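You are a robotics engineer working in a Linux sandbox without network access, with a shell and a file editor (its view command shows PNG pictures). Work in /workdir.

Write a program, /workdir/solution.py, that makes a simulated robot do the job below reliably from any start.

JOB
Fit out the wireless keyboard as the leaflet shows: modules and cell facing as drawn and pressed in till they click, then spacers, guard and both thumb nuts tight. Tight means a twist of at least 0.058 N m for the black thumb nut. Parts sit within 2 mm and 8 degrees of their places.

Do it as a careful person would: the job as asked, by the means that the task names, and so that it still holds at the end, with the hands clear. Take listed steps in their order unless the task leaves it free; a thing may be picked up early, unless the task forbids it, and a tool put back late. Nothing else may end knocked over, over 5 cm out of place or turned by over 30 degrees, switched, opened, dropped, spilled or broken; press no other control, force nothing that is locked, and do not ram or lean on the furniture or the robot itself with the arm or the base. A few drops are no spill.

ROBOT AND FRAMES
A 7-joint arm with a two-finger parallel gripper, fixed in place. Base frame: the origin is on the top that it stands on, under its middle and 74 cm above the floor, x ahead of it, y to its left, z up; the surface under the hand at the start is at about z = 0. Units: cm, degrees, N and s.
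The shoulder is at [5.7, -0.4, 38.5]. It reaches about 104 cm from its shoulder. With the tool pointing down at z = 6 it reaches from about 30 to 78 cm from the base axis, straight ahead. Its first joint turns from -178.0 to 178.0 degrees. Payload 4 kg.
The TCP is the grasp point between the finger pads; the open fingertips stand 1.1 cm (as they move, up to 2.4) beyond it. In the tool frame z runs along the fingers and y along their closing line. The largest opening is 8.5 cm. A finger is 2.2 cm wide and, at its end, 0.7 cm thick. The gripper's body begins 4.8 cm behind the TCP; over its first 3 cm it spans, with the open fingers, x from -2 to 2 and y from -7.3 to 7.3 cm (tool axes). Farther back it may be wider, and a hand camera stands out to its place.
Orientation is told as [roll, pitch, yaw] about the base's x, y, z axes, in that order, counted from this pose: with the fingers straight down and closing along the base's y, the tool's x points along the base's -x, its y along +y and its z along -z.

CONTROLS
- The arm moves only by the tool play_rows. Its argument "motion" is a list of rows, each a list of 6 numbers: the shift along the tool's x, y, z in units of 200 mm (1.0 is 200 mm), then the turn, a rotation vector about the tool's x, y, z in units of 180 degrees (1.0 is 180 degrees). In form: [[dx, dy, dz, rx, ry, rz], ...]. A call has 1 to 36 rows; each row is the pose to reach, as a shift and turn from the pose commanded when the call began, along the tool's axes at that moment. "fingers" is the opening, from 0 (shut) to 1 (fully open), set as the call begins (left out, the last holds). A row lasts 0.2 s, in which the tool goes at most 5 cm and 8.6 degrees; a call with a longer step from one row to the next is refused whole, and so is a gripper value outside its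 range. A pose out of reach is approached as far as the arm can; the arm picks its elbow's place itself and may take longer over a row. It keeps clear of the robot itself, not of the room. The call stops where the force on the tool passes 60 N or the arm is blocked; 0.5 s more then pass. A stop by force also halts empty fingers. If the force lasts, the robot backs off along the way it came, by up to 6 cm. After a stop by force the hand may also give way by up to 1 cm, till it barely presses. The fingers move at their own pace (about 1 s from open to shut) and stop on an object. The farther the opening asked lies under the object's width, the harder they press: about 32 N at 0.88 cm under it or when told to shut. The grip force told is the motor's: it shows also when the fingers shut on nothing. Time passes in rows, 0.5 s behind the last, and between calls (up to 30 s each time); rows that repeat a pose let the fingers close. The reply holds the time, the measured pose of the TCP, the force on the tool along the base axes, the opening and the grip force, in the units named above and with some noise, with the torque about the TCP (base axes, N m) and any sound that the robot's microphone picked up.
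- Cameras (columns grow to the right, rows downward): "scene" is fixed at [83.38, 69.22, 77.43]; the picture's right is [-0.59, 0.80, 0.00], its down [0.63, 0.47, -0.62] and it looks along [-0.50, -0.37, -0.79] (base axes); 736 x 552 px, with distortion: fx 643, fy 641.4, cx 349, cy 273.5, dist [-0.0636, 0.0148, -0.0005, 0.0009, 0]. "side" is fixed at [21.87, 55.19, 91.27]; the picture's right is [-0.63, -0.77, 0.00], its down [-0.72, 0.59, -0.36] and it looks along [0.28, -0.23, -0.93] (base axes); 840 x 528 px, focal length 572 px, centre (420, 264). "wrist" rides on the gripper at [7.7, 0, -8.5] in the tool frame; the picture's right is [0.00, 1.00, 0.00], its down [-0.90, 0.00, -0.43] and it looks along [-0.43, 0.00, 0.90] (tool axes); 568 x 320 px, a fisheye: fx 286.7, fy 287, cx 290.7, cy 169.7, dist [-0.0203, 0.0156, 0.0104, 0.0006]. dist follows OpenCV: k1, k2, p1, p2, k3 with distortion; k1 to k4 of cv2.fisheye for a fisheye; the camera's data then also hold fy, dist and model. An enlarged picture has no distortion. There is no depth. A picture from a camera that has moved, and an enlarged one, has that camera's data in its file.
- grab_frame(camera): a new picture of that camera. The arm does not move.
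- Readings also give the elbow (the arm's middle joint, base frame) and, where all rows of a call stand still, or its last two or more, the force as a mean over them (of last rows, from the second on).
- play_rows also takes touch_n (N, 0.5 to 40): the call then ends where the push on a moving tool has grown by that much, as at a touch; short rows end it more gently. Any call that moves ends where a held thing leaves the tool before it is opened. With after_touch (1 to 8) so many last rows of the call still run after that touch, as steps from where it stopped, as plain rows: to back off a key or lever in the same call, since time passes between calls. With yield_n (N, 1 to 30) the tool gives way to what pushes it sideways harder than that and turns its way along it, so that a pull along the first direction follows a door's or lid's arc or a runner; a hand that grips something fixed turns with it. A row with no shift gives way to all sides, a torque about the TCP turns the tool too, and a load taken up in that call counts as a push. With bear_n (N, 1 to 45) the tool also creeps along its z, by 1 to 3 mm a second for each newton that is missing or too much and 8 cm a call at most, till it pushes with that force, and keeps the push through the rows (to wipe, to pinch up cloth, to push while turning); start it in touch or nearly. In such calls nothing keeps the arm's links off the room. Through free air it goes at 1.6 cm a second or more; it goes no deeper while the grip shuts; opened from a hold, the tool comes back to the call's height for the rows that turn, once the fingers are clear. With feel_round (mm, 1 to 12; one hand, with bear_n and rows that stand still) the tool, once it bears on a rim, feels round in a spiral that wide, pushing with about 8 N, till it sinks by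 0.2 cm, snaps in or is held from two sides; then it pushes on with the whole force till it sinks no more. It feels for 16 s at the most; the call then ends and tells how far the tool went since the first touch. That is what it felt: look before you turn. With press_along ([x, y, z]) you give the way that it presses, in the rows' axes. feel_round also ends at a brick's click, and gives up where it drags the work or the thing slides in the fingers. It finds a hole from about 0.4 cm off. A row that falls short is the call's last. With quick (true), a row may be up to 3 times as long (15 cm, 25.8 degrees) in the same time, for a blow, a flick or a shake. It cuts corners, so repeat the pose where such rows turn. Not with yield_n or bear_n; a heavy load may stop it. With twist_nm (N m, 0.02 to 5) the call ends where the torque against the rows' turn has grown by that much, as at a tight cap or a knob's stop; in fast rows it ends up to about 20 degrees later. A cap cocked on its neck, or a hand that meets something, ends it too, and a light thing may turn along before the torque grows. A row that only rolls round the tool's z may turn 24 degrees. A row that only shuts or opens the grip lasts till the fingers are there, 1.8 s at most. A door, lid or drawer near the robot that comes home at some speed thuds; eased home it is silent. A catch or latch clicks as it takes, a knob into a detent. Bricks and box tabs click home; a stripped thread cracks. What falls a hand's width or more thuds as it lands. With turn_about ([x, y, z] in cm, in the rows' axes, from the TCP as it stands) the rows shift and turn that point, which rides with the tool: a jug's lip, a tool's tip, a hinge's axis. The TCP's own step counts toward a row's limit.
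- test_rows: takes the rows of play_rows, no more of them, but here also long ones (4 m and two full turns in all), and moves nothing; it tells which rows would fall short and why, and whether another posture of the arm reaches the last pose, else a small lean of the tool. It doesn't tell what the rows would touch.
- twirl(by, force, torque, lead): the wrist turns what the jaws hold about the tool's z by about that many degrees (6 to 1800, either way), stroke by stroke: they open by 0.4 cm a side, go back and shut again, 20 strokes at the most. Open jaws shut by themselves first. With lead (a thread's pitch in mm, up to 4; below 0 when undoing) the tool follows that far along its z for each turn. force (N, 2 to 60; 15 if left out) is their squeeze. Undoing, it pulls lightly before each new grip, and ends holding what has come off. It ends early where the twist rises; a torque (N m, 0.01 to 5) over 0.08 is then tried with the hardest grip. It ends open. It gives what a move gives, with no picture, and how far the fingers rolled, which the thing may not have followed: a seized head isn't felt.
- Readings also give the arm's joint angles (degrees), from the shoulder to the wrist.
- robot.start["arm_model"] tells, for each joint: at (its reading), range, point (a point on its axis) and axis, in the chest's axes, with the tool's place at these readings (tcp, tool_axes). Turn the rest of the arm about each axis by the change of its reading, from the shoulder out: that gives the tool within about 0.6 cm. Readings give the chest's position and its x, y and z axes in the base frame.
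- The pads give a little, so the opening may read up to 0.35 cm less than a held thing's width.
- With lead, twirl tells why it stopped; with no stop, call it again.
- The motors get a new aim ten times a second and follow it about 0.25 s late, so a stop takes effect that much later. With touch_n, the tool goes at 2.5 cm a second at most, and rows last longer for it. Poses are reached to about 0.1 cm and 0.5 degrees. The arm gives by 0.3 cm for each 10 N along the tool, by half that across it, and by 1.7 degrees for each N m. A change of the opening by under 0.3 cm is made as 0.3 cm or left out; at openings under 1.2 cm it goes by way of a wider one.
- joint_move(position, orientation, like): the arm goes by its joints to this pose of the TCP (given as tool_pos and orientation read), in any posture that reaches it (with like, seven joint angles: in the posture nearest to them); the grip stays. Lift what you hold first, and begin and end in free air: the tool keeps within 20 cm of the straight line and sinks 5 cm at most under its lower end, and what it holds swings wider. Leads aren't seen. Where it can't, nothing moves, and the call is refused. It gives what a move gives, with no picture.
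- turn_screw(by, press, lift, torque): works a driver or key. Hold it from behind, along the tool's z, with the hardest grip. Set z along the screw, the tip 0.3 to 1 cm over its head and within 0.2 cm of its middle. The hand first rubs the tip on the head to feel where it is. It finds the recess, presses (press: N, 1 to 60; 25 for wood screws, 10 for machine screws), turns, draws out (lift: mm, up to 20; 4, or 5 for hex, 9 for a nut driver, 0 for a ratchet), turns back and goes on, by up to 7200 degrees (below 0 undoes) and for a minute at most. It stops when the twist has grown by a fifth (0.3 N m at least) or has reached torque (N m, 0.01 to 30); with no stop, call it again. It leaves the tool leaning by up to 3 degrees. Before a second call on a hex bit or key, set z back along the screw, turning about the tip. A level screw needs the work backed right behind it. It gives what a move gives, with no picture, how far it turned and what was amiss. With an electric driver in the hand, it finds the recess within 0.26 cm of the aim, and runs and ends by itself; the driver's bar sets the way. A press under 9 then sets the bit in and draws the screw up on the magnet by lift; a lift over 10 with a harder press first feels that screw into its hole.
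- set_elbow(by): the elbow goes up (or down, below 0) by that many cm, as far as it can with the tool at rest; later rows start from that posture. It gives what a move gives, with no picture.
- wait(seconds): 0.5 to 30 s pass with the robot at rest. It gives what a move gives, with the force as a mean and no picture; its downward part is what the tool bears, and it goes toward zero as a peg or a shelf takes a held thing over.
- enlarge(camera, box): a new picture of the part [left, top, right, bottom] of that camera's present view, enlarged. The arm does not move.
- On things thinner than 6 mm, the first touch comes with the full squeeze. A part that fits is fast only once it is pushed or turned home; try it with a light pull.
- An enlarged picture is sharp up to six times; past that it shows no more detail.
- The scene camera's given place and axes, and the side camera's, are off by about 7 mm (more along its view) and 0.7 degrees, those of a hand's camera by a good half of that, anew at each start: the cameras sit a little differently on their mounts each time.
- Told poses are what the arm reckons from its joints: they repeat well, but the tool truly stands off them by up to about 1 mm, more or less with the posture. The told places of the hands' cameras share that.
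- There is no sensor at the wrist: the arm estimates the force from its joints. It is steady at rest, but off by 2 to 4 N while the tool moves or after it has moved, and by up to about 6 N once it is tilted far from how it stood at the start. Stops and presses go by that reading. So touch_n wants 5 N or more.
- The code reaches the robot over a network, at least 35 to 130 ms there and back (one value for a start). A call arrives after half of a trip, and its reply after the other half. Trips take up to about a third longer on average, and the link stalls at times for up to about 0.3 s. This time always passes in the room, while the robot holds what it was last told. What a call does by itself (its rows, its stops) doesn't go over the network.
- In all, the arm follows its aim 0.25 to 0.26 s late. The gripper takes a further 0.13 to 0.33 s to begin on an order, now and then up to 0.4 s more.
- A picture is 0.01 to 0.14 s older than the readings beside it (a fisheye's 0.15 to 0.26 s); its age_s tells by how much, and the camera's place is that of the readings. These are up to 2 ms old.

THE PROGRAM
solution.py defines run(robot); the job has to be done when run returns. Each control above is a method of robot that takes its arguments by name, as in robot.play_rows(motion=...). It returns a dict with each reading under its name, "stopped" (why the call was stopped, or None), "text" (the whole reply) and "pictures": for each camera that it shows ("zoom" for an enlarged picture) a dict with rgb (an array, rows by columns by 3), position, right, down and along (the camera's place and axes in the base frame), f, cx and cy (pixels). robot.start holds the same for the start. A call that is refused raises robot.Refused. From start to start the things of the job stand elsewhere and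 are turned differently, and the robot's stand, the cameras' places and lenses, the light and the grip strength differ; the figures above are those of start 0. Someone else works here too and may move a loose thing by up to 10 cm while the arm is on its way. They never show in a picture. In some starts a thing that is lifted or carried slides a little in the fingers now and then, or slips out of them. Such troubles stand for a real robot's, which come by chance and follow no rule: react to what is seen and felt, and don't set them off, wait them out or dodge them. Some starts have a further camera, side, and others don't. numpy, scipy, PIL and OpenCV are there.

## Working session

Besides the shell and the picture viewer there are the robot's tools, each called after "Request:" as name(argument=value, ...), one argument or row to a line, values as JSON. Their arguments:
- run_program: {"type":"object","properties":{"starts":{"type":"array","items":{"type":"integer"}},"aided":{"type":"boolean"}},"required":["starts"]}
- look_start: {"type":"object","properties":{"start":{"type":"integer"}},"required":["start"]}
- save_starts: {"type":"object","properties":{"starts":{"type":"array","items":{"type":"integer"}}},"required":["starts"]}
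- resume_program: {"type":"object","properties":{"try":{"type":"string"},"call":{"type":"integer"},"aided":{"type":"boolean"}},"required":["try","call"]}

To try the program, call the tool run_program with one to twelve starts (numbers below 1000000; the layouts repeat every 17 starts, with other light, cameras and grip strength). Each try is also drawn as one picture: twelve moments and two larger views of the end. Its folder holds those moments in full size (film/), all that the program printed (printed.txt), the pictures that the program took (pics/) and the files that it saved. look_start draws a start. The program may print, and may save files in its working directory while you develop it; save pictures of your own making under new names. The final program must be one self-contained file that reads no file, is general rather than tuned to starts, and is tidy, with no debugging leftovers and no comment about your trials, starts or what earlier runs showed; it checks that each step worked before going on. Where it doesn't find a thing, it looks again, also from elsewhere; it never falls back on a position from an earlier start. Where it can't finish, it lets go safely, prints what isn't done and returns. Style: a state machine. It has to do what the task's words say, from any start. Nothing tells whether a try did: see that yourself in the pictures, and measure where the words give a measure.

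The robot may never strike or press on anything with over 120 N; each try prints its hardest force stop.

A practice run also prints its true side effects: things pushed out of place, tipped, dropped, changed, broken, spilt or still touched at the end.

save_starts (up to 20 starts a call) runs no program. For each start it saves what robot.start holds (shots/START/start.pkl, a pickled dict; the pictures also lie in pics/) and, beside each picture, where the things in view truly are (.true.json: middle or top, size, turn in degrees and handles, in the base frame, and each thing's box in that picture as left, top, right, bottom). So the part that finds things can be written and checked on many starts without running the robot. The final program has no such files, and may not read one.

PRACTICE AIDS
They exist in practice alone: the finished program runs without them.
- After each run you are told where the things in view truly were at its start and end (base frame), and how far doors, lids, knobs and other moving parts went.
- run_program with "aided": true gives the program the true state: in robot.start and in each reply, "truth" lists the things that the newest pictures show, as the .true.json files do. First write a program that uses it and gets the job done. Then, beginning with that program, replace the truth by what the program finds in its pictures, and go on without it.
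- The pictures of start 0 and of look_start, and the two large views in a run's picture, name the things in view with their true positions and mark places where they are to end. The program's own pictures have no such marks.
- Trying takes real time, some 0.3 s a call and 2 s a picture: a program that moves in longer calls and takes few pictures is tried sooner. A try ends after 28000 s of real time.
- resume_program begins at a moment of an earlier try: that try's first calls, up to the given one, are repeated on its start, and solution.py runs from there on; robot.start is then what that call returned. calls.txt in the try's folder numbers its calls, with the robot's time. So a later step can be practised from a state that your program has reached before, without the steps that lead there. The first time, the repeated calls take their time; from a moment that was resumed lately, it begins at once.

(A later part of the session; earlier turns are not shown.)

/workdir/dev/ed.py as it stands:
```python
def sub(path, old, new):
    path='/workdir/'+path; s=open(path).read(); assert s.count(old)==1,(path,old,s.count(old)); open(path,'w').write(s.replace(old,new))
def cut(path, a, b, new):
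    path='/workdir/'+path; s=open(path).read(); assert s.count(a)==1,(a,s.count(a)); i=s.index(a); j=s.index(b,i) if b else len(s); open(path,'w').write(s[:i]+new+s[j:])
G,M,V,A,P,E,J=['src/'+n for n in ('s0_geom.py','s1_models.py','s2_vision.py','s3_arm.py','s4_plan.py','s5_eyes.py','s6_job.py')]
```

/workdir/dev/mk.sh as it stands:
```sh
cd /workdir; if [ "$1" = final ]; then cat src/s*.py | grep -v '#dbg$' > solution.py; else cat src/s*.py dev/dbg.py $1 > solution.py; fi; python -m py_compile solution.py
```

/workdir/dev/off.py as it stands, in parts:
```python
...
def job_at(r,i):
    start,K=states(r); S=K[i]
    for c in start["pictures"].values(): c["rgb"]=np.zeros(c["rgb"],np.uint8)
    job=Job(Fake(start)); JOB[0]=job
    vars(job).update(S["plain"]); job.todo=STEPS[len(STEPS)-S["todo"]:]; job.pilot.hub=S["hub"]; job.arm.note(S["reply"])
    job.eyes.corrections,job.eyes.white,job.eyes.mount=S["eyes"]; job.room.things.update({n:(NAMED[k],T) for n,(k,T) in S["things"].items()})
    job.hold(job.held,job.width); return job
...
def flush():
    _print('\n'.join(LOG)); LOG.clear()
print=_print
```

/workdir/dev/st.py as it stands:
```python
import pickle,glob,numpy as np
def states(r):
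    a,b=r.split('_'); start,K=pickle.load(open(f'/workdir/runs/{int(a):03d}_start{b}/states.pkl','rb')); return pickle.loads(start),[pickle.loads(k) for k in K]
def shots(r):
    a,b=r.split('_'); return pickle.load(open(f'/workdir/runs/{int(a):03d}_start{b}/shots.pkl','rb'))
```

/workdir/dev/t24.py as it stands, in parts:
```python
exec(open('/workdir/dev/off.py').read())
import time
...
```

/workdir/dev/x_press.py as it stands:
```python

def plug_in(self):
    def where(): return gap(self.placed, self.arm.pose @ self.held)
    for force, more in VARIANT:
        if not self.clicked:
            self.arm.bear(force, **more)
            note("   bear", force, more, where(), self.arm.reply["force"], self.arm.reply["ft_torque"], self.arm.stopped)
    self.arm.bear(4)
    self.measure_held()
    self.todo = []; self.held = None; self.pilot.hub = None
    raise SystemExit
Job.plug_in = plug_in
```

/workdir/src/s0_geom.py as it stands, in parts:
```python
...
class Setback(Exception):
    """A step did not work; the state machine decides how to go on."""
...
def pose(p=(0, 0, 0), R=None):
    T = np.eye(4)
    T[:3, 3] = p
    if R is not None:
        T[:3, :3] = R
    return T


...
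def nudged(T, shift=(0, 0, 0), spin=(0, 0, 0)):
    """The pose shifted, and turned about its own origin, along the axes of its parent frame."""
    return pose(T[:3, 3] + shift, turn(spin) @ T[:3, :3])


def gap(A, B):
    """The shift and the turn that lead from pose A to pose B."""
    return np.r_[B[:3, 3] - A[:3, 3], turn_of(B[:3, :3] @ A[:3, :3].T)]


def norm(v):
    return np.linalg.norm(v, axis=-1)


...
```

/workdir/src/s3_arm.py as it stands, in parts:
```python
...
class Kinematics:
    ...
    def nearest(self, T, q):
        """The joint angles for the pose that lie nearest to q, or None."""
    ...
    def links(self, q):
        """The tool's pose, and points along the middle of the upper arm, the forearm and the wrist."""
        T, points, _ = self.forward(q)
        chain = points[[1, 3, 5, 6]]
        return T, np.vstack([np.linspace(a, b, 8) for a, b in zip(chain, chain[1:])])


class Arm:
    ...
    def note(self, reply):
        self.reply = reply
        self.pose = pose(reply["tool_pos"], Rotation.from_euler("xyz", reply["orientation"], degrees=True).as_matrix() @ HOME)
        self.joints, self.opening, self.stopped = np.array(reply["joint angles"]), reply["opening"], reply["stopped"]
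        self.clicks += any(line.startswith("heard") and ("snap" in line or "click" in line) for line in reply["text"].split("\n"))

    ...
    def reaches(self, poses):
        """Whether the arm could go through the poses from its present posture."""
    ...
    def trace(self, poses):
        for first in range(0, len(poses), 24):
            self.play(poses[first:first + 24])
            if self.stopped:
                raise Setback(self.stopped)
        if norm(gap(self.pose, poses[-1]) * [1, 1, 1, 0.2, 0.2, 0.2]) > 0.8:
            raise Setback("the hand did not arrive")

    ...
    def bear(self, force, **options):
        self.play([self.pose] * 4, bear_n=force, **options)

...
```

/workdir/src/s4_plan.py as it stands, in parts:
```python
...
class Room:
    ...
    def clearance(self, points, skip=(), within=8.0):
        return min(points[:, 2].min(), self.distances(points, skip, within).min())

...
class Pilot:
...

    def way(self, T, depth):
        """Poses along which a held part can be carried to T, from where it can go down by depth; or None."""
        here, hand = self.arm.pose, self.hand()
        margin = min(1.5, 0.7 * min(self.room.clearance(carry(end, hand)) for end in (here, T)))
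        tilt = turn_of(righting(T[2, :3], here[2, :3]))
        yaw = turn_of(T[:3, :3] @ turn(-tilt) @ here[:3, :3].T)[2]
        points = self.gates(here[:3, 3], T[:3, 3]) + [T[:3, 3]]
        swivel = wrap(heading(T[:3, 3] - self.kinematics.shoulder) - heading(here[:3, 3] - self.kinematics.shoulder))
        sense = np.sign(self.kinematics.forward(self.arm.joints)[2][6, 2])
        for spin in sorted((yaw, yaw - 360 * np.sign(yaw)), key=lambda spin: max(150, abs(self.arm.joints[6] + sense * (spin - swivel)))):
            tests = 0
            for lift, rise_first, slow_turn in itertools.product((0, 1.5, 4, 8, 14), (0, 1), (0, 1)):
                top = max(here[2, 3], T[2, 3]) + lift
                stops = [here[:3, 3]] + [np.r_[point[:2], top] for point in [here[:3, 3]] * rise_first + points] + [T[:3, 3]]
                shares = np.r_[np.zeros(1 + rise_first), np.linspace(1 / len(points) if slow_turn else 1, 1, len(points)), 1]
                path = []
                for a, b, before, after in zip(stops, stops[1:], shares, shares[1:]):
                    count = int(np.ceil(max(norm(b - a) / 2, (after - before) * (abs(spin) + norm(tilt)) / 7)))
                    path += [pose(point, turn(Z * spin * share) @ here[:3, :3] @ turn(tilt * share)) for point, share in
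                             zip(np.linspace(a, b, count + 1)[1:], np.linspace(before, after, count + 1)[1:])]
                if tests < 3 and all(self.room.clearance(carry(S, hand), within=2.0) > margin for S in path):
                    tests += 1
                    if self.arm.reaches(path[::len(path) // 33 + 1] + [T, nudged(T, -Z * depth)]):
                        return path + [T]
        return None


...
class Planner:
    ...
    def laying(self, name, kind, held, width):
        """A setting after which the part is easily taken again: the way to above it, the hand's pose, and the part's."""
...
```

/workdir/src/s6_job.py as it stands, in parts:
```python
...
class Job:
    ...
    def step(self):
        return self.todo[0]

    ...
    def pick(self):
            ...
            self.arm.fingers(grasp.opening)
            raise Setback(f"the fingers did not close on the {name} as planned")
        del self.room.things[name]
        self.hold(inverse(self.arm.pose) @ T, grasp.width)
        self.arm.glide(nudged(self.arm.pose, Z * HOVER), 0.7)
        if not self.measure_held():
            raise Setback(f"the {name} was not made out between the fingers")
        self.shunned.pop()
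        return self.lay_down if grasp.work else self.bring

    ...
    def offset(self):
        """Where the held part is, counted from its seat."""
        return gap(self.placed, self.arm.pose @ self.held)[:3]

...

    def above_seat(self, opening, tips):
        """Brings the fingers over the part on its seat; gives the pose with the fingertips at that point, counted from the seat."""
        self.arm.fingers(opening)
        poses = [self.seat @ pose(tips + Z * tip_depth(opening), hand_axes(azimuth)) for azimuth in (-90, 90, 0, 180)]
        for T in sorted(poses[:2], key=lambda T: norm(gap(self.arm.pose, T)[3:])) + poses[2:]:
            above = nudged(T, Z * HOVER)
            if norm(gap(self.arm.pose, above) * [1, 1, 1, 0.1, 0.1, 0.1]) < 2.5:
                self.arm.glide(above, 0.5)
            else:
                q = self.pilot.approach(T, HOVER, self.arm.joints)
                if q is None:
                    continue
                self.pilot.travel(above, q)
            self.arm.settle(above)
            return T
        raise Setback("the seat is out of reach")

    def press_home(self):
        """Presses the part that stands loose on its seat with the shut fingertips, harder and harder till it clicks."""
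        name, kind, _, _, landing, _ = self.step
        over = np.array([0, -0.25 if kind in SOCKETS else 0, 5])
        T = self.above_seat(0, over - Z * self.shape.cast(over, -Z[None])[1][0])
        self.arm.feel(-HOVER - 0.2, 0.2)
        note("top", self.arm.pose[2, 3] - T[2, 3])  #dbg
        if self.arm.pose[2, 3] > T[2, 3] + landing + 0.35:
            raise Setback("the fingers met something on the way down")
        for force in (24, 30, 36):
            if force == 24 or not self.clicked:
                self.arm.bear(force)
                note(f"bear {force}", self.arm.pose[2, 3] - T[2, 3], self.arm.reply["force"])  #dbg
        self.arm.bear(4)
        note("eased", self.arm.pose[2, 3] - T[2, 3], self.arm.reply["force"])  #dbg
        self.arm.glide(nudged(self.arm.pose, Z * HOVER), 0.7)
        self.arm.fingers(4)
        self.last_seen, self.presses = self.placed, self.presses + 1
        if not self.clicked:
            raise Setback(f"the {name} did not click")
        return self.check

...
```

```bash
cd /workdir; cat > /tmp/a.py <<'EOF'
exec(open('/workdir/dev/off.py').read())
import glob
def track(kin,q,path):
    for S in path:
        n=kin.nearest(S,q)
        if n is None: return None
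        q=n
    return q
for run in sorted(glob.glob('runs/03[67]_*')):
    r=run.split('/')[1].replace('_start','_'); start,K=states(r)
    for k,S in enumerate(K[:-1]):
        if S['state'] in('lay_down',):
            job=job_at(r,k); nxt=job_at(r,k+1); kin=job.pilot.kinematics
            try: way,T,rest=job.planner.laying(job.step.name,job.step.kind,job.held,job.width)
            except Exception as e: print(r,k,'no',e); continue
            if norm(gap(way[-1],nxt.arm.pose)*[1,1,.2,.2,.2,.2])>3: print(r,k,'other end'); continue
            q=track(kin,job.arm.joints,way+[nxt.arm.pose])
            if q is None: print(r,k,'lost'); continue
            a,b=kin.links(q)[1],kin.links(nxt.arm.joints)[1]
            print(r,k,'elbow off %.1f'%norm(a[7]-b[7]),'dz %.1f'%(b[7,2]-a[7,2]),'clear %.1f %.1f'%(job.room.clearance(a,('stand',),20),job.room.clearance(b,('stand',),20)),job.arm.joints.round(0),q.round(0),nxt.arm.joints.round(0))
EOF
python /tmp/a.py
```

```text
036_10 5 elbow off 3.3 dz -2.9 clear 4.0 4.0 [-59.  74.  -1. 133.  52. -72.  26.] [ 61.  83.  59.  62. 162. -58. -90.] [ 63.  87.  69.  62. 150. -60. -84.]
036_10 21 elbow off 0.2 dz 0.1 clear 7.0 7.0 [-60.  79. -23.  83. -11.  76. 151.] [ 57.  68.  49. 126. -23.  19.  87.] [ 57.  68.  49. 126. -22.  19.  86.]
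036_10 34 elbow off 0.1 dz -0.1 clear 14.0 14.0 [-30.  65. -24. 106.   7.  54. 151.] [-44.  67. -21.  87.  -2.  67. 150.] [-44.  68. -22.  87.  -2.  67. 150.]
036_10 37 other end
036_10 41 elbow off 0.3 dz 0.2 clear 7.0 7.0 [-66.  73. -22. 101. -26.  54. 155.] [ 60.  70.  52. 123. -24.  24.  88.] [ 60.  70.  52. 123. -23.  24.  86.]
036_2 13 elbow off 0.3 dz 0.0 clear 17.0 17.0 [-19.  52.  -3.  98.   5.  30. 151.] [-13.  44.   1. 128.  -3.   8. 136.] [-13.  44.   0. 128.   0.   8. 132.]
036_2 16 other end
036_2 20 elbow off 0.1 dz 0.1 clear 9.0 9.0 [-35.  82. -22.  61.   7.  99. 160.] [ 59.  71.  49. 125. -22.  20.  85.] [ 59.  71.  49. 125. -22.  20.  84.]
036_2 31 elbow off 0.1 dz 0.0 clear 16.0 16.0 [-11.  46.   0. 116.  -1.  18. -23.] [ -7.  44.  -0. 122.  -0.  15. -23.] [ -6.  44.   0. 122.  -1.  15. -23.]
036_2 50 elbow off 0.2 dz 0.0 clear 16.0 16.0 [11. 81.  0. 24. -6. 68. 37.] [ 6. 63. -6. 68. -4. 44. 54.] [ 6. 63. -6. 68. -3. 44. 54.]
036_2 60 elbow off 0.7 dz 0.0 clear 12.0 12.0 [ 13.  63.   1.  78. -41.  52. -53.] [-45.  72.  -1. 131.  89. -56.  28.] [-44.  72.   0. 131.  89. -57.  28.]
036_4 5 elbow off 0.2 dz -0.0 clear 16.0 16.0 [  5.  43.   6. 135. -28.   9.  20.] [ 16.  44.   9. 122. -12.  19.  32.] [ 16.  44.   8. 122. -11.  19.  31.]
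036_4 24 elbow off 0.1 dz -0.1 clear 16.0 16.0 [-67.  72. -21.  81. -14.  68. 145.] [ 22.  47.  23. 140.  -5. -13. 117.] [ 22.  48.  23. 140.  -5. -13. 118.]
036_4 64 elbow off 0.1 dz -0.1 clear 16.0 16.0 [18. 76.  1. 34. -2. 66. 21.] [18. 62.  2. 67. -4. 45. 15.] [18. 62.  1. 66. -3. 45. 15.]
036_7 5 elbow off 0.4 dz 0.2 clear 17.0 17.0 [ 63.  45.  -2. 129.  18.   6. -93.] [ 13.  54. -41. 125.  75.  33.  67.] [ 13.  53. -40. 125.  75.  32.  68.]
036_7 8 elbow off 0.3 dz -0.1 clear 13.0 13.0 [-15.  72.  -3. 132.  87. -53.  28.] [42. 65. -8. 83. 16. 77.  2.] [42. 65. -8. 83. 16. 78.  2.]
036_7 11 elbow off 1.0 dz -0.3 clear 14.0 14.0 [  32.   42.   -2.  135.   -8.    1. -146.] [  55.   61.   17.   92.   -3.   66. -160.] [  56.   62.   19.   92.   -5.   66. -158.]
036_7 53 elbow off 0.1 dz -0.0 clear 16.0 16.0 [ 64.  78.   1.  32.  10.  52. -31.] [ 77.  58.  10.  82.  12.  26. -52.] [ 77.  58.  10.  82.  11.  26. -52.]
036_7 72 elbow off 0.4 dz -0.1 clear 16.0 16.0 [ 79.  74.   2.  41.  -2.  65. -78.] [ 66.  66. -11.  61.  12.  56. -18.] [ 66.  66. -12.  61.  13.  56. -18.]
036_7 75 elbow off 0.4 dz 0.3 clear 12.0 12.0 [ 78.  62.  -0. 116. -18. -48.   1.] [ 61.  84.  28.  30. -58.  98. -43.] [ 61.  84.  26.  30. -56.  98. -44.]
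036_9 21 lost
036_9 35 elbow off 1.0 dz 0.6 clear 15.0 15.0 [  42.   66.   21.   61.  -23.   56. -167.] [ 12.  58. -50. 126.  81.  41.  88.] [ 13.  57. -48. 126.  80.  39.  88.]
037_11 5 elbow off 0.0 dz 0.0 clear 16.0 16.0 [ -9.  44.  17. 138. 102. -21.  20.] [ 13.  44.  16. 131. 104. -22. -16.] [ 13.  44.  16. 131. 104. -21. -16.]
037_11 16 elbow off 0.1 dz 0.0 clear 16.0 16.0 [  5.  43.  -6. 139.  36.   4. 121.] [ -3.  47. -24. 123.  48.  25. 149.] [ -3.  47. -24. 123.  48.  25. 149.]
037_11 27 elbow off 0.2 dz -0.2 clear 2.0 2.0 [ -6.  82.   0.  38.   6. 104.   8.] [ 72.  90.  63.  83. -14.  16. -85.] [ 72.  90.  63.  83. -16.  16. -83.]
037_11 29 elbow off 0.5 dz 0.4 clear 8.0 9.0 [ 73.  87.  64.  85. -14.  17. -81.] [ 56.  85.  54. 117.  16. -75. -59.] [ 56.  84.  54. 117.  16. -74. -58.]
037_12 13 elbow off 0.5 dz 0.2 clear 15.0 15.0 [-24.  43.   0. 138.  11.  -1. 142.] [-46.  66. -21.  88.  -1.  67. 151.] [-46.  66. -20.  88.  -2.  67. 152.]
037_12 67 other end
037_12 70 elbow off 0.4 dz 0.2 clear 10.0 10.0 [  3.  84.  -0.  25. -30.  90. -56.] [-13.  72. -33. 101.  52. -21.  14.] [-12.  71. -32. 101.  53. -21.  14.]
037_13 5 elbow off 0.2 dz -0.1 clear 13.0 13.0 [-13.  49. -29. 136.  58.  26. 125.] [  5.  66. -41.  81.  41.  66. 154.] [  5.  66. -42.  81.  41.  66. 154.]
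037_13 16 elbow off 0.0 dz 0.0 clear 13.0 13.0 [-22.  42.  -0. 137. -10.   0. -72.] [  34.   51.   18.  101.  -27.   32. -120.] [  34.   51.   18.  101.  -27.   32. -119.]
037_14 13 elbow off 0.1 dz -0.0 clear 16.0 16.0 [35. 76.  1. 33. -3. 61. 10.] [32. 59.  4. 76. -5. 35.  3.] [32. 59.  3. 76. -4. 35.  3.]
037_14 24 elbow off 0.5 dz -0.1 clear 13.0 13.0 [  30.   78.   21.   30.  -19.   84. -167.] [  38.   70.   13.   49.   -5.   67. -121.] [  39.   70.   15.   49.   -6.   67. -120.]
037_14 64 elbow off 37.1 dz 22.0 clear 13.0 13.0 [ 34.  55.  -0. 111. -16.  48.  -7.] [134.  94.  69. 118. -51.  43. -74.] [  89.   64.    2.  116. -118.  -52.   -0.]
037_14 70 elbow off 0.2 dz 0.0 clear 11.0 12.0 [ 37.  56.   3.  74.  -2.  51. -79.] [ 28.  64.  -9.  63.   9.  54. -38.] [ 29.  64.  -8.  63.   8.  54. -37.]
037_15 37 elbow off 0.4 dz -0.1 clear 13.0 13.0 [ 58.  84.  -2.  27. -28.  89. -53.] [  1.  73. -13. 139.  56. -53.  42.] [  1.  73. -14. 139.  55. -53.  42.]
037_15 61 elbow off 0.1 dz -0.0 clear 13.0 13.0 [61. 79. -0. 27. -2. 69. 16.] [61. 62. -5. 68.  1. 44. 27.] [60. 62. -5. 68.  2. 44. 26.]
037_8 21 elbow off 0.3 dz -0.0 clear 17.0 17.0 [-24.  45.   0. 137.   6.  -2.  62.] [-10.  43.   6. 130. -35.   8.  19.] [ -9.  43.   7. 130. -38.   8.  23.]
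037_8 28 elbow off 0.2 dz -0.1 clear 10.0 10.0 [-41.  79. -22.  71.  -6.  86. 152.] [ 57.  69.  37. 141. -30. -19. 108.] [ 57.  69.  37. 141. -29. -19. 108.]
037_8 68 elbow off 0.6 dz -0.3 clear 14.0 14.0 [  20.   83.   43.   22.  -45.   78. -166.] [  29.   68.   39.   65.  -45.   58. -137.] [  30.   68.   40.   65.  -46.   58. -136.]
```

```bash
cd /workdir; cat > /tmp/e.py <<'EOF'
exec(open('/workdir/dev/ed.py').read())
cut(J, "    def plug_in(self):", "    def above_seat(self, opening, tips):", '''    def plug_in(self):
        """Pushes the held module into its socket. Where it stays on the rim, it feels round for the mouth."""
        top = self.arm.pose[2, 3]
        for search in (0, 3, 4):
            if search:
                self.arm.bear(14, feel_round=search)
                note(f"felt round {search}", self.offset(), self.arm.reply["force"], self.arm.stopped)  #dbg
            for force in (16, 22, 26):
                self.arm.bear(force, yield_n=2)
                note(f"plug {force}", self.offset(), self.arm.reply["force"])  #dbg
                if self.clicked or force > 16 and self.arm.pose[2, 3] < top - 0.15:
                    return self.arm.bear(4)
                if self.offset()[2] > self.step.entry - 0.04:
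                    break
        raise Setback(f"the {self.step.name} did not find its socket")

''')
sub(J, '''                self.arm.bear(force)
                note(f"bear {force}"''', '''                self.arm.bear(force, yield_n=2)
                note(f"bear {force}"''')
sub(P, '''    def way(self, T, depth):''', '''    def follows(self, path):
        """Whether the arm gets through the poses from its present posture, with its links clear of the room."""
        def clearance(q):
            return self.room.clearance(self.kinematics.links(q)[1], ("stand",))

        q, margin = self.arm.joints, min(6.0, clearance(self.arm.joints) - 0.3)
        for T in path:
            q = self.kinematics.nearest(T, q)
            if q is None or clearance(q) < margin:
                return False
        return self.arm.reaches(path[:-2:len(path) // 33 + 1] + path[-2:])

    def way(self, T, depth):''')
sub(P, '''                    if self.arm.reaches(path[::len(path) // 33 + 1] + [T, nudged(T, -Z * depth)]):
''', '''                    if self.follows(path + [T, nudged(T, -Z * depth)]):
''')
EOF
python /tmp/e.py; cat > /tmp/b.py <<'EOF'
exec(open('/workdir/dev/off.py').read())
import glob,time
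for r,k in (('37_11',27),('36_10',5),('36_9',21),('37_14',64),('36_10',37),('36_2',16)):
    job=job_at(r,k); t=time.time()
    way,T,rest=job.planner.laying(job.step.name,job.step.kind,job.held,job.width); flush(); print(r,k,len(way),time.time()-t)
EOF
python /tmp/b.py
```

```text
   test 18 
   lay work 2.6 then 0.01 lean 59 [20.    6.5   1.88] 1
37_11 27 33 2.479743242263794
   test 22 
   lay work 2.5 then 0.02 lean 44 [16.    0.    1.88] 1
36_10 5 40 0.5787999629974365
   test 30 
   lay work 2.6 then 0.02 lean 59 [18.5   0.    1.88] 1
36_9 21 57 0.7817814350128174
   test 21 
   lay work 1.0 then 0.02 lean 53 [14.5   9.    1.88] 1
37_14 64 20 0.7703454494476318
   test 32 
   lay work 2.5 then 0.02 lean 45 [-23.5    0.5    1.88] 1
36_10 37 60 0.4331207275390625
   test 27 
   lay work 2.5 then 0.02 lean 44 [-24.     0.5    1.88] 1
36_2 16 26 1.602006435394287
```

```bash
cd /workdir; sh dev/mk.sh; cat > dev/sumup.py <<'EOF'
"""setbacks and oddities of the given run numbers"""
import sys,glob,re
for n in sys.argv[1:]:
    for run in sorted(glob.glob(f'/workdir/runs/{int(n):03d}_*')):
        L=open(run+'/log.txt').read().split('\n'); T=open(run+'/trace.txt').read().split('\n')
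        print('##',run.split('/')[-1],[l for l in L if l.strip()][-1], 'snaps',sum('snap' in l for l in L), 'felt',sum('felt round' in l for l in L))
        state=''
        for l in L:
            if l.startswith('   =='): state=l.split('call')[0].strip()+l.split('call')[1].split('t=')[0]
            if l.startswith('!! ') and not l.startswith('!!  ') and 'fitted' not in l or 'heard' in l and 'snap' not in l: print('    ',state,l[3:130])
        for l in T:
            if 'blocked' in l or 'passed' in l or 'force on the tool passed' in l: print('    T',l[:40],l[-170:])
EOF
python dev/sumup.py 36 37
```

```text
## 036_start10 !! The keyboard is fitted out. snaps 4 felt 0
     == [5] 109 lay_down blue module  lay_down: stopped in row 3: the held thing left the tool; the commanded pose is now the measured one
     == [17] 179 bring red module  bring: stopped in row 8: the held thing left the tool; the commanded pose is now the measured one
     == [26] 253 set_down red module  set_down: the red module does not stand on its seat
     == [37] 323 lay_down purple module  lay_down: stopped in row 24: the held thing left the tool; the commanded pose is now the measured one
## 036_start2 !! The keyboard is fitted out. snaps 4 felt 0
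     == [16] 181 lay_down red module  lay_down: stopped in row 24: the held thing left the tool; the commanded pose is now the measured one
## 036_start4 !! The keyboard is fitted out. snaps 4 felt 0
## 036_start6 !! The keyboard is fitted out. snaps 4 felt 0
     == [12] 134 pick red module  pick: the red module is not where it was
     == [24] 210 bring purple module  bring: stopped in row 8: the held thing left the tool; the commanded pose is now the measured one
## 036_start7 !! The keyboard is fitted out. snaps 4 felt 0
     == [59] 425 check right spacer  check: the right spacer does not look seated
## 036_start9 !! The keyboard is fitted out. snaps 4 felt 0
     == [21] 199 lay_down purple module  lay_down: the purple module has left the fingers
     == [23] 205 locate purple module  locate: the held thing left the tool; the commanded pose is now the measured one
## 037_start11 !! The keyboard is fitted out. snaps 4 felt 0
     == [27] 241 lay_down purple module  lay_down: the place to lay the part down is not free
    T 247 t=444.1 play_rows 23 [-3.67  0.07  2 .2, 144.4] F[-1.3, 2.0, 1.2] M[-0.38, 0.1, -0.37] o=1.4 stopped in row 14: the arm was blocked (forearm on something outside); the commanded pose is now the measured one 
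## 037_start12 !! The keyboard is fitted out. snaps 4 felt 0
     == [18] 190 set_down red module  set_down: the red module does not stand on its seat
## 037_start13 !! The keyboard is fitted out. snaps 4 felt 0
## 037_start14 !! The keyboard is fitted out. snaps 4 felt 1
     == [68] 427 line_up left thumb nut  line_up: the left thumb nut has slid in the fingers
## 037_start15 !! The keyboard is fitted out. snaps 4 felt 0
## 037_start16 !! The keyboard is fitted out. snaps 4 felt 0
## 037_start8 !! The keyboard is fitted out. snaps 4 felt 0
     == [24] 221 bring purple module  bring: stopped in row 11: the held thing left the tool; the commanded pose is now the measured one
```

Request:
run_program(
  starts=[102,103,104,105,106,107,108,109,110,111,112,113],
)

```text
start 102: the program ran to its end; ended at 1237 s after 583 calls; force stops 0; side effects: none; picture: runs/041_start102/film.png
truly, at the start (base frame, cm): clear guard plate middle [45.0, 24.7, 1.9], turned 180.0 degrees; brass spacer middle [31.9, 31.4, 2.0], turned -162.0 degrees; brass spacer middle [31.8, 38.6, 2.0], turned -14.0 degrees; blue controller module middle [65.9, 43.3, 1.6], turned 28.0 degrees; red radio module middle [61.1, 24.4, 1.6], turned -95.0 degrees; purple display module middle [66.6, 18.6, 0.6], turned 94.0 degrees; green cell middle [58.6, 32.2, 1.7], turned -168.0 degrees; black thumb nut middle [21.4, 44.3, 1.7], turned -78.0 degrees; black thumb nut middle [32.2, 35.1, 1.7], turned 78.0 degrees; leaflet middle [45.2, 6.6, 13.3], turned -176.0 degrees; green kit board middle [45.0, 33.2, 1.0], turned 180.0 degrees; wireless keyboard middle [45.0, 37.4, 3.0], turned 180.0 degrees
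truly, at the end (base frame, cm): clear guard plate middle [45.2, 28.6, 2.7], turned 172.0 degrees; brass spacer middle [35.6, 33.8, 3.2], turned 180.0 degrees; brass spacer middle [54.4, 33.8, 3.2], turned -60.0 degrees; blue controller module middle [46.6, 33.8, 3.0], turned 180.0 degrees; red radio module middle [42.7, 33.8, 2.9], turned 180.0 degrees; purple display module middle [39.0, 33.8, 2.9], turned -180.0 degrees; green cell middle [50.8, 33.8, 3.1], turned 180.0 degrees; black thumb nut middle [21.4, 44.3, 1.7], turned -78.0 degrees; black thumb nut middle [32.2, 35.1, 1.7], turned 78.0 degrees; wireless keyboard middle [45.0, 37.4, 3.0], turned 180.0 degrees; green kit board middle [45.0, 33.2, 1.0], turned 180.0 degrees; leaflet middle [45.2, 6.6, 13.3], turned -176.0 degrees
line_up: the guard has left the fingers
locate: the held thing left the tool; the commanded pose is now the measured one
locate: the guard was not found
locate: the guard was not found
locate: the guard was not found
Not done: guard, left thumb nut, right thumb nut

start 103: the program ran to its end; ended at 1131 s after 475 calls; force stops 0; side effects: none; picture: runs/041_start103/film.png
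truly, at the start (base frame, cm): clear guard plate middle [45.0, 24.7, 1.9], turned 180.0 degrees; brass spacer middle [27.9, 22.9, 2.0], turned 25.0 degrees; brass spacer middle [20.6, 41.6, 2.0], turned 60.0 degrees; blue controller module middle [65.1, 42.6, 1.6], turned -6.0 degrees; red radio module middle [59.3, 23.9, 1.6], turned 10.0 degrees; purple display module middle [70.6, 41.0, 1.6], turned 88.0 degrees; green cell middle [59.4, 36.9, 1.7], turned 11.0 degrees; black thumb nut middle [29.1, 43.0, 1.7], turned 169.0 degrees; black thumb nut middle [21.6, 32.4, 1.7], turned 159.0 degrees
truly, at the end (base frame, cm): clear guard plate middle [45.1, 33.8, 4.3], turned -180.0 degrees; brass spacer middle [54.5, 33.8, 3.2], turned 0.0 degrees; brass spacer middle [35.7, 33.8, 3.2], turned 60.0 degrees; blue controller module middle [46.6, 33.7, 3.0], turned -180.0 degrees; red radio module middle [42.7, 33.8, 2.9], turned 180.0 degrees; purple display module middle [39.0, 33.8, 2.9], turned -180.0 degrees; green cell middle [50.8, 33.8, 3.1], turned 180.0 degrees; black thumb nut middle [35.6, 33.7, 5.1], turned 131.0 degrees; black thumb nut middle [54.4, 33.8, 5.1], turned 112.0 degrees; wireless keyboard middle [45.0, 37.4, 3.0], turned -180.0 degrees; green kit board middle [45.0, 33.2, 1.0], turned 180.0 degrees; leaflet middle [53.6, 6.2, 13.3], turned -171.0 degrees
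line_up: the left thumb nut has slid in the fingers
The keyboard is fitted out.

start 104: the program ran to its end; ended at 1289 s after 541 calls; force stops 0; side effects: none; picture: runs/041_start104/film.png
truly, at the start (base frame, cm): clear guard plate middle [49.3, 14.4, 1.9], turned 45.0 degrees; brass spacer middle [56.1, 28.6, 0.5], turned 21.0 degrees; brass spacer middle [80.4, 17.6, 2.0], turned 76.0 degrees; blue controller module middle [38.3, -6.3, 1.6], turned 161.0 degrees; red radio module middle [52.7, -13.8, 0.6], turned 138.0 degrees; purple display module middle [44.6, -6.9, 1.6], turned 55.0 degrees; green cell middle [45.8, -0.8, 1.7], turned -146.0 degrees; black thumb nut middle [67.2, 31.1, 1.7], turned -34.0 degrees; black thumb nut middle [69.8, 25.0, 1.7], turned -58.0 degrees; leaflet middle [37.0, 27.3, 13.3], turned 43.0 degrees
truly, at the end (base frame, cm): clear guard plate middle [55.7, 7.9, 4.3], turned 45.0 degrees; brass spacer middle [62.3, 14.5, 3.2], turned 166.0 degrees; brass spacer middle [49.1, 1.2, 3.2], turned 45.0 degrees; blue controller module middle [54.6, 6.8, 3.0], turned 45.0 degrees; red radio module middle [57.4, 9.5, 2.9], turned 45.0 degrees; purple display module middle [60.0, 12.1, 2.9], turned 45.0 degrees; green cell middle [51.6, 3.8, 3.1], turned 45.0 degrees; black thumb nut middle [62.4, 14.5, 5.1], turned -75.0 degrees; black thumb nut middle [49.1, 1.2, 5.1], turned -91.0 degrees; wireless keyboard middle [58.3, 5.3, 3.0], turned 45.0 degrees; green kit board middle [55.3, 8.4, 1.0], turned 45.0 degrees; leaflet middle [37.0, 27.3, 13.3], turned 43.0 degrees
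The keyboard is fitted out.

start 105: the program ran to its end; ended at 1044 s after 430 calls; force stops 0; side effects: none; picture: runs/041_start105/film.png
truly, at the start (base frame, cm): clear guard plate middle [45.0, 24.7, 1.9], turned 180.0 degrees; brass spacer middle [30.2, 43.6, 2.0], turned -84.0 degrees; brass spacer middle [32.7, 30.2, 2.0], turned 75.0 degrees; blue controller module middle [66.5, 43.7, 1.6], turned 13.0 degrees; red radio module middle [66.5, 26.6, 1.6], turned 127.0 degrees; purple display module middle [67.1, 34.2, 1.6], turned -102.0 degrees; green cell middle [60.1, 42.8, 1.7], turned -130.0 degrees; black thumb nut middle [24.4, 33.9, 1.7], turned -14.0 degrees; black thumb nut middle [20.9, 33.6, 1.7], turned 41.0 degrees
truly, at the end (base frame, cm): clear guard plate middle [45.1, 33.7, 4.3], turned 180.0 degrees; brass spacer middle [35.6, 33.8, 3.2], turned -60.0 degrees; brass spacer middle [54.5, 33.8, 3.2], turned 60.0 degrees; blue controller module middle [46.6, 33.8, 3.0], turned 180.0 degrees; red radio module middle [42.7, 33.8, 2.9], turned 180.0 degrees; purple display module middle [39.0, 33.8, 2.9], turned 180.0 degrees; green cell middle [50.8, 33.8, 3.1], turned 180.0 degrees; black thumb nut middle [35.6, 33.8, 5.1], turned -47.0 degrees; black thumb nut middle [54.4, 33.8, 5.1], turned 0.0 degrees; wireless keyboard middle [45.0, 37.4, 3.0], turned 180.0 degrees; green kit board middle [45.0, 33.2, 1.0], turned 180.0 degrees; leaflet middle [51.7, 7.6, 13.3], turned -176.0 degrees
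The keyboard is fitted out.

start 106: the program ran to its end; ended at 1220 s after 521 calls; force stops 0; side effects: none; picture: runs/041_start106/film.png
truly, at the start (base frame, cm): clear guard plate middle [49.3, 14.4, 1.9], turned 45.0 degrees; brass spacer middle [74.2, 18.0, 2.0], turned 69.0 degrees; brass spacer middle [67.3, 16.0, 2.0], turned -175.0 degrees; blue controller module middle [32.9, 1.1, 1.6], turned -7.0 degrees; red radio module middle [45.7, -13.9, 1.6], turned 49.0 degrees; purple display module middle [40.4, -19.8, 0.6], turned -98.0 degrees; green cell middle [46.6, -5.4, 1.7], turned -64.0 degrees; black thumb nut middle [75.5, 23.1, 1.7], turned -21.0 degrees; black thumb nut middle [71.1, 25.0, 1.7], turned 65.0 degrees; wireless keyboard middle [58.3, 5.4, 3.0], turned 45.0 degrees; green kit board middle [55.3, 8.4, 1.0], turned 45.0 degrees; leaflet middle [45.5, 33.9, 13.3], turned 39.0 degrees
truly, at the end (base frame, cm): clear guard plate middle [55.7, 7.9, 4.3], turned 45.0 degrees; brass spacer middle [49.1, 1.3, 3.2], turned 45.0 degrees; brass spacer middle [62.3, 14.6, 3.2], turned -135.0 degrees; blue controller module middle [54.5, 6.8, 3.0], turned 45.0 degrees; red radio module middle [57.3, 9.6, 2.9], turned 45.0 degrees; purple display module middle [59.9, 12.2, 2.9], turned 45.0 degrees; green cell middle [51.6, 3.8, 3.1], turned 45.0 degrees; black thumb nut middle [49.0, 1.3, 5.1], turned -74.0 degrees; black thumb nut middle [62.3, 14.6, 5.1], turned 23.0 degrees; wireless keyboard middle [58.2, 5.4, 3.0], turned 45.0 degrees; green kit board middle [55.3, 8.4, 1.0], turned 45.0 degrees; leaflet middle [45.5, 33.9, 13.3], turned 39.0 degrees
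The keyboard is fitted out.

start 107: the program ran to its end; ended at 729 s after 424 calls; force stops 0; side effects: none; picture: runs/041_start107/film.png
truly, at the start (base frame, cm): clear guard plate middle [49.3, 14.4, 1.9], turned 45.0 degrees; brass spacer middle [61.7, 32.0, 1.1], turned 171.0 degrees; brass spacer middle [73.5, 13.0, 2.0], turned 27.0 degrees; blue controller module middle [41.3, -2.4, 1.6], turned -127.0 degrees; red radio module middle [39.1, 2.8, 1.6], turned -81.0 degrees; purple display module middle [30.8, 1.6, 1.0], turned -92.0 degrees; green cell middle [45.8, -6.9, 1.7], turned 45.0 degrees; black thumb nut middle [68.2, 22.6, 1.7], turned 153.0 degrees; black thumb nut middle [68.9, 12.7, 1.7], turned -41.0 degrees; leaflet middle [43.5, 32.6, 13.3], turned 42.0 degrees; green kit board middle [55.3, 8.4, 1.0], turned 45.0 degrees; wireless keyboard middle [58.3, 5.4, 3.0], turned 45.0 degrees
truly, at the end (base frame, cm): clear guard plate middle [49.3, 14.4, 1.9], turned 45.0 degrees; brass spacer middle [61.6, 34.2, 0.5], turned 100.0 degrees; brass spacer middle [49.1, 1.3, 3.2], turned 44.0 degrees; blue controller module middle [54.6, 6.8, 2.9], turned 45.0 degrees; red radio module middle [57.4, 9.6, 2.9], turned 45.0 degrees; purple display module middle [60.0, 12.2, 2.9], turned 45.0 degrees; green cell middle [51.6, 3.8, 3.1], turned 45.0 degrees; black thumb nut middle [68.2, 22.6, 1.7], turned 153.0 degrees; black thumb nut middle [68.9, 12.7, 1.7], turned -41.0 degrees; wireless keyboard middle [58.3, 5.4, 3.0], turned 45.0 degrees; green kit board middle [55.3, 8.4, 1.0], turned 45.0 degrees; leaflet middle [43.4, 32.7, 13.3], turned 43.0 degrees
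pick: the right spacer is not where it was
pick: the fingers did not close on the right spacer as planned
pick: the fingers did not close on the right spacer as planned
pick: there is no room to grip the right spacer
pick: there is no room to grip the right spacer
pick: there is no room to grip the right spacer
pick: there is no room to grip the right spacer
pick: there is no room to grip the right spacer
pick: there is no room to grip the right spacer
pick: there is no room to grip the right spacer
pick: there is no room to grip the right spacer
Not done: right spacer, guard, left thumb nut, right thumb nut

start 108: the program ran to its end; ended at 1026 s after 406 calls; force stops 0; side effects: none; picture: runs/041_start108/film.png
truly, at the start (base frame, cm): clear guard plate middle [29.7, 40.0, 1.9], turned 90.0 degrees; brass spacer middle [37.4, 58.0, 2.0], turned -144.0 degrees; brass spacer middle [26.0, 64.3, 1.0], turned -140.0 degrees; blue controller module middle [47.6, 18.2, 1.6], turned 38.0 degrees; red radio module middle [34.7, 25.1, 1.6], turned 151.0 degrees; purple display module middle [26.9, 22.1, 1.6], turned 53.0 degrees; green cell middle [42.2, 22.5, 1.7], turned 90.0 degrees; black thumb nut middle [34.2, 53.1, 1.7], turned -143.0 degrees; black thumb nut middle [30.2, 59.7, 1.7], turned 63.0 degrees; leaflet middle [11.5, 42.4, 13.3], turned 86.0 degrees
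truly, at the end (base frame, cm): clear guard plate middle [38.9, 40.0, 4.3], turned 90.0 degrees; brass spacer middle [38.8, 49.4, 3.2], turned -150.0 degrees; brass spacer middle [38.8, 30.6, 3.2], turned -150.0 degrees; blue controller module middle [38.8, 38.4, 3.0], turned 90.0 degrees; red radio module middle [38.8, 42.3, 2.9], turned 90.0 degrees; purple display module middle [38.8, 46.0, 2.9], turned 90.0 degrees; green cell middle [38.8, 34.2, 3.1], turned 90.0 degrees; black thumb nut middle [38.8, 30.6, 5.1], turned 171.0 degrees; black thumb nut middle [38.8, 49.4, 5.1], turned -155.0 degrees; wireless keyboard middle [42.4, 40.0, 3.0], turned 90.0 degrees; green kit board middle [38.2, 40.0, 1.0], turned 90.0 degrees; leaflet middle [11.5, 42.4, 13.3], turned 86.0 degrees
The keyboard is fitted out.

start 109: the program ran to its end; ended at 1393 s after 580 calls; force stops 0; side effects: none; picture: runs/041_start109/film.png
truly, at the start (base frame, cm): clear guard plate middle [24.7, 45.0, 1.9], turned 90.0 degrees; brass spacer middle [43.0, 61.8, 2.0], turned -100.0 degrees; brass spacer middle [45.6, 70.0, 1.0], turned -52.0 degrees; blue controller module middle [19.2, 29.9, 0.5], turned 170.0 degrees; red radio module middle [43.2, 25.3, 1.6], turned 80.0 degrees; purple display module middle [26.9, 31.1, 1.6], turned -166.0 degrees; green cell middle [42.0, 29.8, 1.7], turned -86.0 degrees; black thumb nut middle [20.2, 67.9, 0.8], turned -90.0 degrees; black thumb nut middle [23.2, 62.1, 1.7], turned -14.0 degrees; wireless keyboard middle [37.4, 45.0, 3.0], turned 90.0 degrees; green kit board middle [33.2, 45.0, 1.0], turned 90.0 degrees
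truly, at the end (base frame, cm): clear guard plate middle [33.9, 45.0, 4.3], turned 90.0 degrees; brass spacer middle [33.8, 35.6, 3.2], turned -90.0 degrees; brass spacer middle [33.9, 54.5, 3.2], turned -31.0 degrees; blue controller module middle [33.8, 43.4, 3.0], turned 90.0 degrees; red radio module middle [33.8, 47.3, 2.9], turned 90.0 degrees; purple display module middle [33.9, 51.0, 2.9], turned 90.0 degrees; green cell middle [33.8, 39.2, 3.1], turned 90.0 degrees; black thumb nut middle [33.8, 35.6, 5.1], turned -137.0 degrees; black thumb nut middle [33.9, 54.4, 5.1], turned -59.0 degrees; wireless keyboard middle [37.4, 45.0, 3.0], turned 90.0 degrees; green kit board middle [33.2, 45.0, 1.0], turned 90.0 degrees; leaflet middle [7.3, 48.2, 13.3], turned 92.0 degrees
The keyboard is fitted out.

start 110: the program ran to its end; ended at 1189 s after 516 calls; force stops 0; side effects: none; picture: runs/041_start110/film.png
truly, at the start (base frame, cm): clear guard plate middle [49.3, 14.4, 1.9], turned 45.0 degrees; brass spacer middle [75.7, 14.8, 2.0], turned -135.0 degrees; brass spacer middle [64.1, 27.8, 2.0], turned -148.0 degrees; blue controller module middle [45.6, -11.6, 1.6], turned 62.0 degrees; red radio module middle [37.3, 6.1, 1.6], turned 57.0 degrees; purple display module middle [32.7, -11.1, 0.6], turned -136.0 degrees; green cell middle [44.8, -1.8, 1.7], turned -56.0 degrees; black thumb nut middle [78.7, 17.5, 1.7], turned -159.0 degrees; black thumb nut middle [69.2, 20.0, 1.7], turned -40.0 degrees; leaflet middle [36.5, 27.6, 13.3], turned 43.0 degrees; green kit board middle [55.3, 8.4, 1.0], turned 45.0 degrees; wireless keyboard middle [58.3, 5.4, 3.0], turned 45.0 degrees
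truly, at the end (base frame, cm): clear guard plate middle [55.7, 7.9, 4.3], turned 45.0 degrees; brass spacer middle [49.0, 1.3, 3.2], turned -86.0 degrees; brass spacer middle [62.3, 14.6, 3.2], turned -134.0 degrees; blue controller module middle [54.5, 6.8, 3.0], turned 45.0 degrees; red radio module middle [57.3, 9.5, 2.9], turned 45.0 degrees; purple display module middle [59.9, 12.2, 2.9], turned 45.0 degrees; green cell middle [51.6, 3.8, 3.1], turned 46.0 degrees; black thumb nut middle [49.1, 1.3, 5.1], turned 158.0 degrees; black thumb nut middle [62.3, 14.6, 5.1], turned -77.0 degrees; wireless keyboard middle [58.2, 5.4, 3.0], turned 45.0 degrees; green kit board middle [55.3, 8.4, 1.0], turned 45.0 degrees; leaflet middle [36.5, 27.6, 13.3], turned 43.0 degrees
pick: the left spacer is not where it was
The keyboard is fitted out.

start 111: the program ran to its end; ended at 1177 s after 472 calls; force stops 0; side effects: none; picture: runs/041_start111/film.png
truly, at the start (base frame, cm): clear guard plate middle [45.0, 24.7, 1.9], turned 180.0 degrees; brass spacer middle [21.2, 28.2, 2.0], turned 138.0 degrees; brass spacer middle [32.4, 34.0, 2.0], turned -135.0 degrees; blue controller module middle [63.7, 22.0, 1.6], turned 62.0 degrees; red radio module middle [68.7, 30.3, 1.7], turned -44.0 degrees; purple display module middle [68.6, 47.4, 0.6], turned 89.0 degrees; green cell middle [60.8, 36.3, 1.7], turned 123.0 degrees; black thumb nut middle [24.0, 22.5, 1.7], turned 122.0 degrees; black thumb nut middle [29.0, 38.0, 1.7], turned 105.0 degrees; wireless keyboard middle [45.0, 37.4, 3.0], turned 180.0 degrees; green kit board middle [45.0, 33.2, 1.0], turned 180.0 degrees; leaflet middle [52.8, 6.6, 13.3], turned -180.0 degrees
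truly, at the end (base frame, cm): clear guard plate middle [45.0, 33.9, 4.3], turned -180.0 degrees; brass spacer middle [54.4, 33.8, 3.2], turned 120.0 degrees; brass spacer middle [35.6, 33.8, 3.2], turned -107.0 degrees; blue controller module middle [46.6, 33.8, 3.0], turned 180.0 degrees; red radio module middle [42.7, 33.8, 2.9], turned 180.0 degrees; purple display module middle [39.0, 33.9, 2.9], turned 180.0 degrees; green cell middle [50.8, 33.8, 3.1], turned 180.0 degrees; black thumb nut middle [54.4, 33.8, 5.1], turned 71.0 degrees; black thumb nut middle [35.6, 33.8, 5.1], turned 72.0 degrees; wireless keyboard middle [45.0, 37.4, 3.0], turned 180.0 degrees; green kit board middle [45.0, 33.2, 1.0], turned 180.0 degrees; leaflet middle [52.8, 6.6, 13.3], turned -180.0 degrees
The keyboard is fitted out.

start 112: the program ran to its end; ended at 1274 s after 511 calls; force stops 0; side effects: none; picture: runs/041_start112/film.png
truly, at the start (base frame, cm): clear guard plate middle [49.3, 14.4, 1.9], turned 45.0 degrees; brass spacer middle [58.1, 24.1, 2.0], turned 107.0 degrees; brass spacer middle [65.0, 26.8, 2.0], turned 55.0 degrees; blue controller module middle [48.7, -19.0, 0.5], turned -85.0 degrees; red radio module middle [42.6, -8.2, 1.6], turned -145.0 degrees; purple display module middle [29.0, 2.4, 0.6], turned -34.0 degrees; green cell middle [51.1, -7.8, 1.7], turned 162.0 degrees; black thumb nut middle [62.0, 20.4, 1.7], turned -168.0 degrees; black thumb nut middle [71.9, 22.6, 1.7], turned 27.0 degrees; leaflet middle [34.8, 25.0, 13.3], turned 49.0 degrees; green kit board middle [55.3, 8.4, 1.0], turned 45.0 degrees; wireless keyboard middle [58.3, 5.4, 3.0], turned 45.0 degrees
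truly, at the end (base frame, cm): clear guard plate middle [55.8, 7.9, 4.3], turned 45.0 degrees; brass spacer middle [62.3, 14.6, 3.2], turned 105.0 degrees; brass spacer middle [49.1, 1.3, 3.2], turned 45.0 degrees; blue controller module middle [54.6, 6.8, 3.0], turned 45.0 degrees; red radio module middle [57.4, 9.6, 2.9], turned 45.0 degrees; purple display module middle [60.0, 12.2, 2.9], turned 45.0 degrees; green cell middle [51.6, 3.9, 3.1], turned 45.0 degrees; black thumb nut middle [62.4, 14.6, 5.1], turned 166.0 degrees; black thumb nut middle [49.1, 1.3, 5.1], turned -4.0 degrees; wireless keyboard middle [58.3, 5.4, 3.0], turned 45.0 degrees; green kit board middle [55.3, 8.4, 1.0], turned 45.0 degrees; leaflet middle [34.9, 25.4, 13.3], turned 48.0 degrees
The keyboard is fitted out.

start 113: the program ran to its end; ended at 1201 s after 512 calls; force stops 0; side effects: none; picture: runs/041_start113/film.png
truly, at the start (base frame, cm): clear guard plate middle [45.7, 17.9, 1.9], turned 45.0 degrees; brass spacer middle [54.7, 29.7, 2.0], turned -49.0 degrees; brass spacer middle [57.8, 33.2, 2.0], turned -144.0 degrees; blue controller module middle [31.2, -4.6, 1.6], turned 11.0 degrees; red radio module middle [30.4, 5.4, 1.6], turned 77.0 degrees; purple display module middle [51.0, -8.0, 0.6], turned -87.0 degrees; green cell middle [39.5, 1.4, 1.7], turned 79.0 degrees; black thumb nut middle [59.0, 26.7, 1.7], turned 167.0 degrees; black thumb nut middle [60.2, 21.6, 1.7], turned -2.0 degrees; wireless keyboard middle [54.7, 8.9, 3.0], turned 45.0 degrees; green kit board middle [51.8, 11.9, 1.0], turned 45.0 degrees
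truly, at the end (base frame, cm): clear guard plate middle [52.3, 11.4, 4.3], turned 45.0 degrees; brass spacer middle [45.6, 4.8, 3.2], turned -75.0 degrees; brass spacer middle [58.9, 18.1, 3.2], turned -135.0 degrees; blue controller module middle [51.1, 10.3, 3.0], turned 45.0 degrees; red radio module middle [53.8, 13.1, 2.9], turned 45.0 degrees; purple display module middle [56.5, 15.7, 2.9], turned 45.0 degrees; green cell middle [48.1, 7.3, 3.1], turned 45.0 degrees; black thumb nut middle [58.8, 18.1, 5.1], turned 127.0 degrees; black thumb nut middle [45.6, 4.8, 5.1], turned -28.0 degrees; wireless keyboard middle [54.8, 8.9, 3.0], turned 45.0 degrees; green kit board middle [51.8, 11.9, 1.0], turned 45.0 degrees; leaflet middle [37.8, 36.0, 13.3], turned 44.0 degrees
pick: the left thumb nut is not where it was
The keyboard is fitted out.
```

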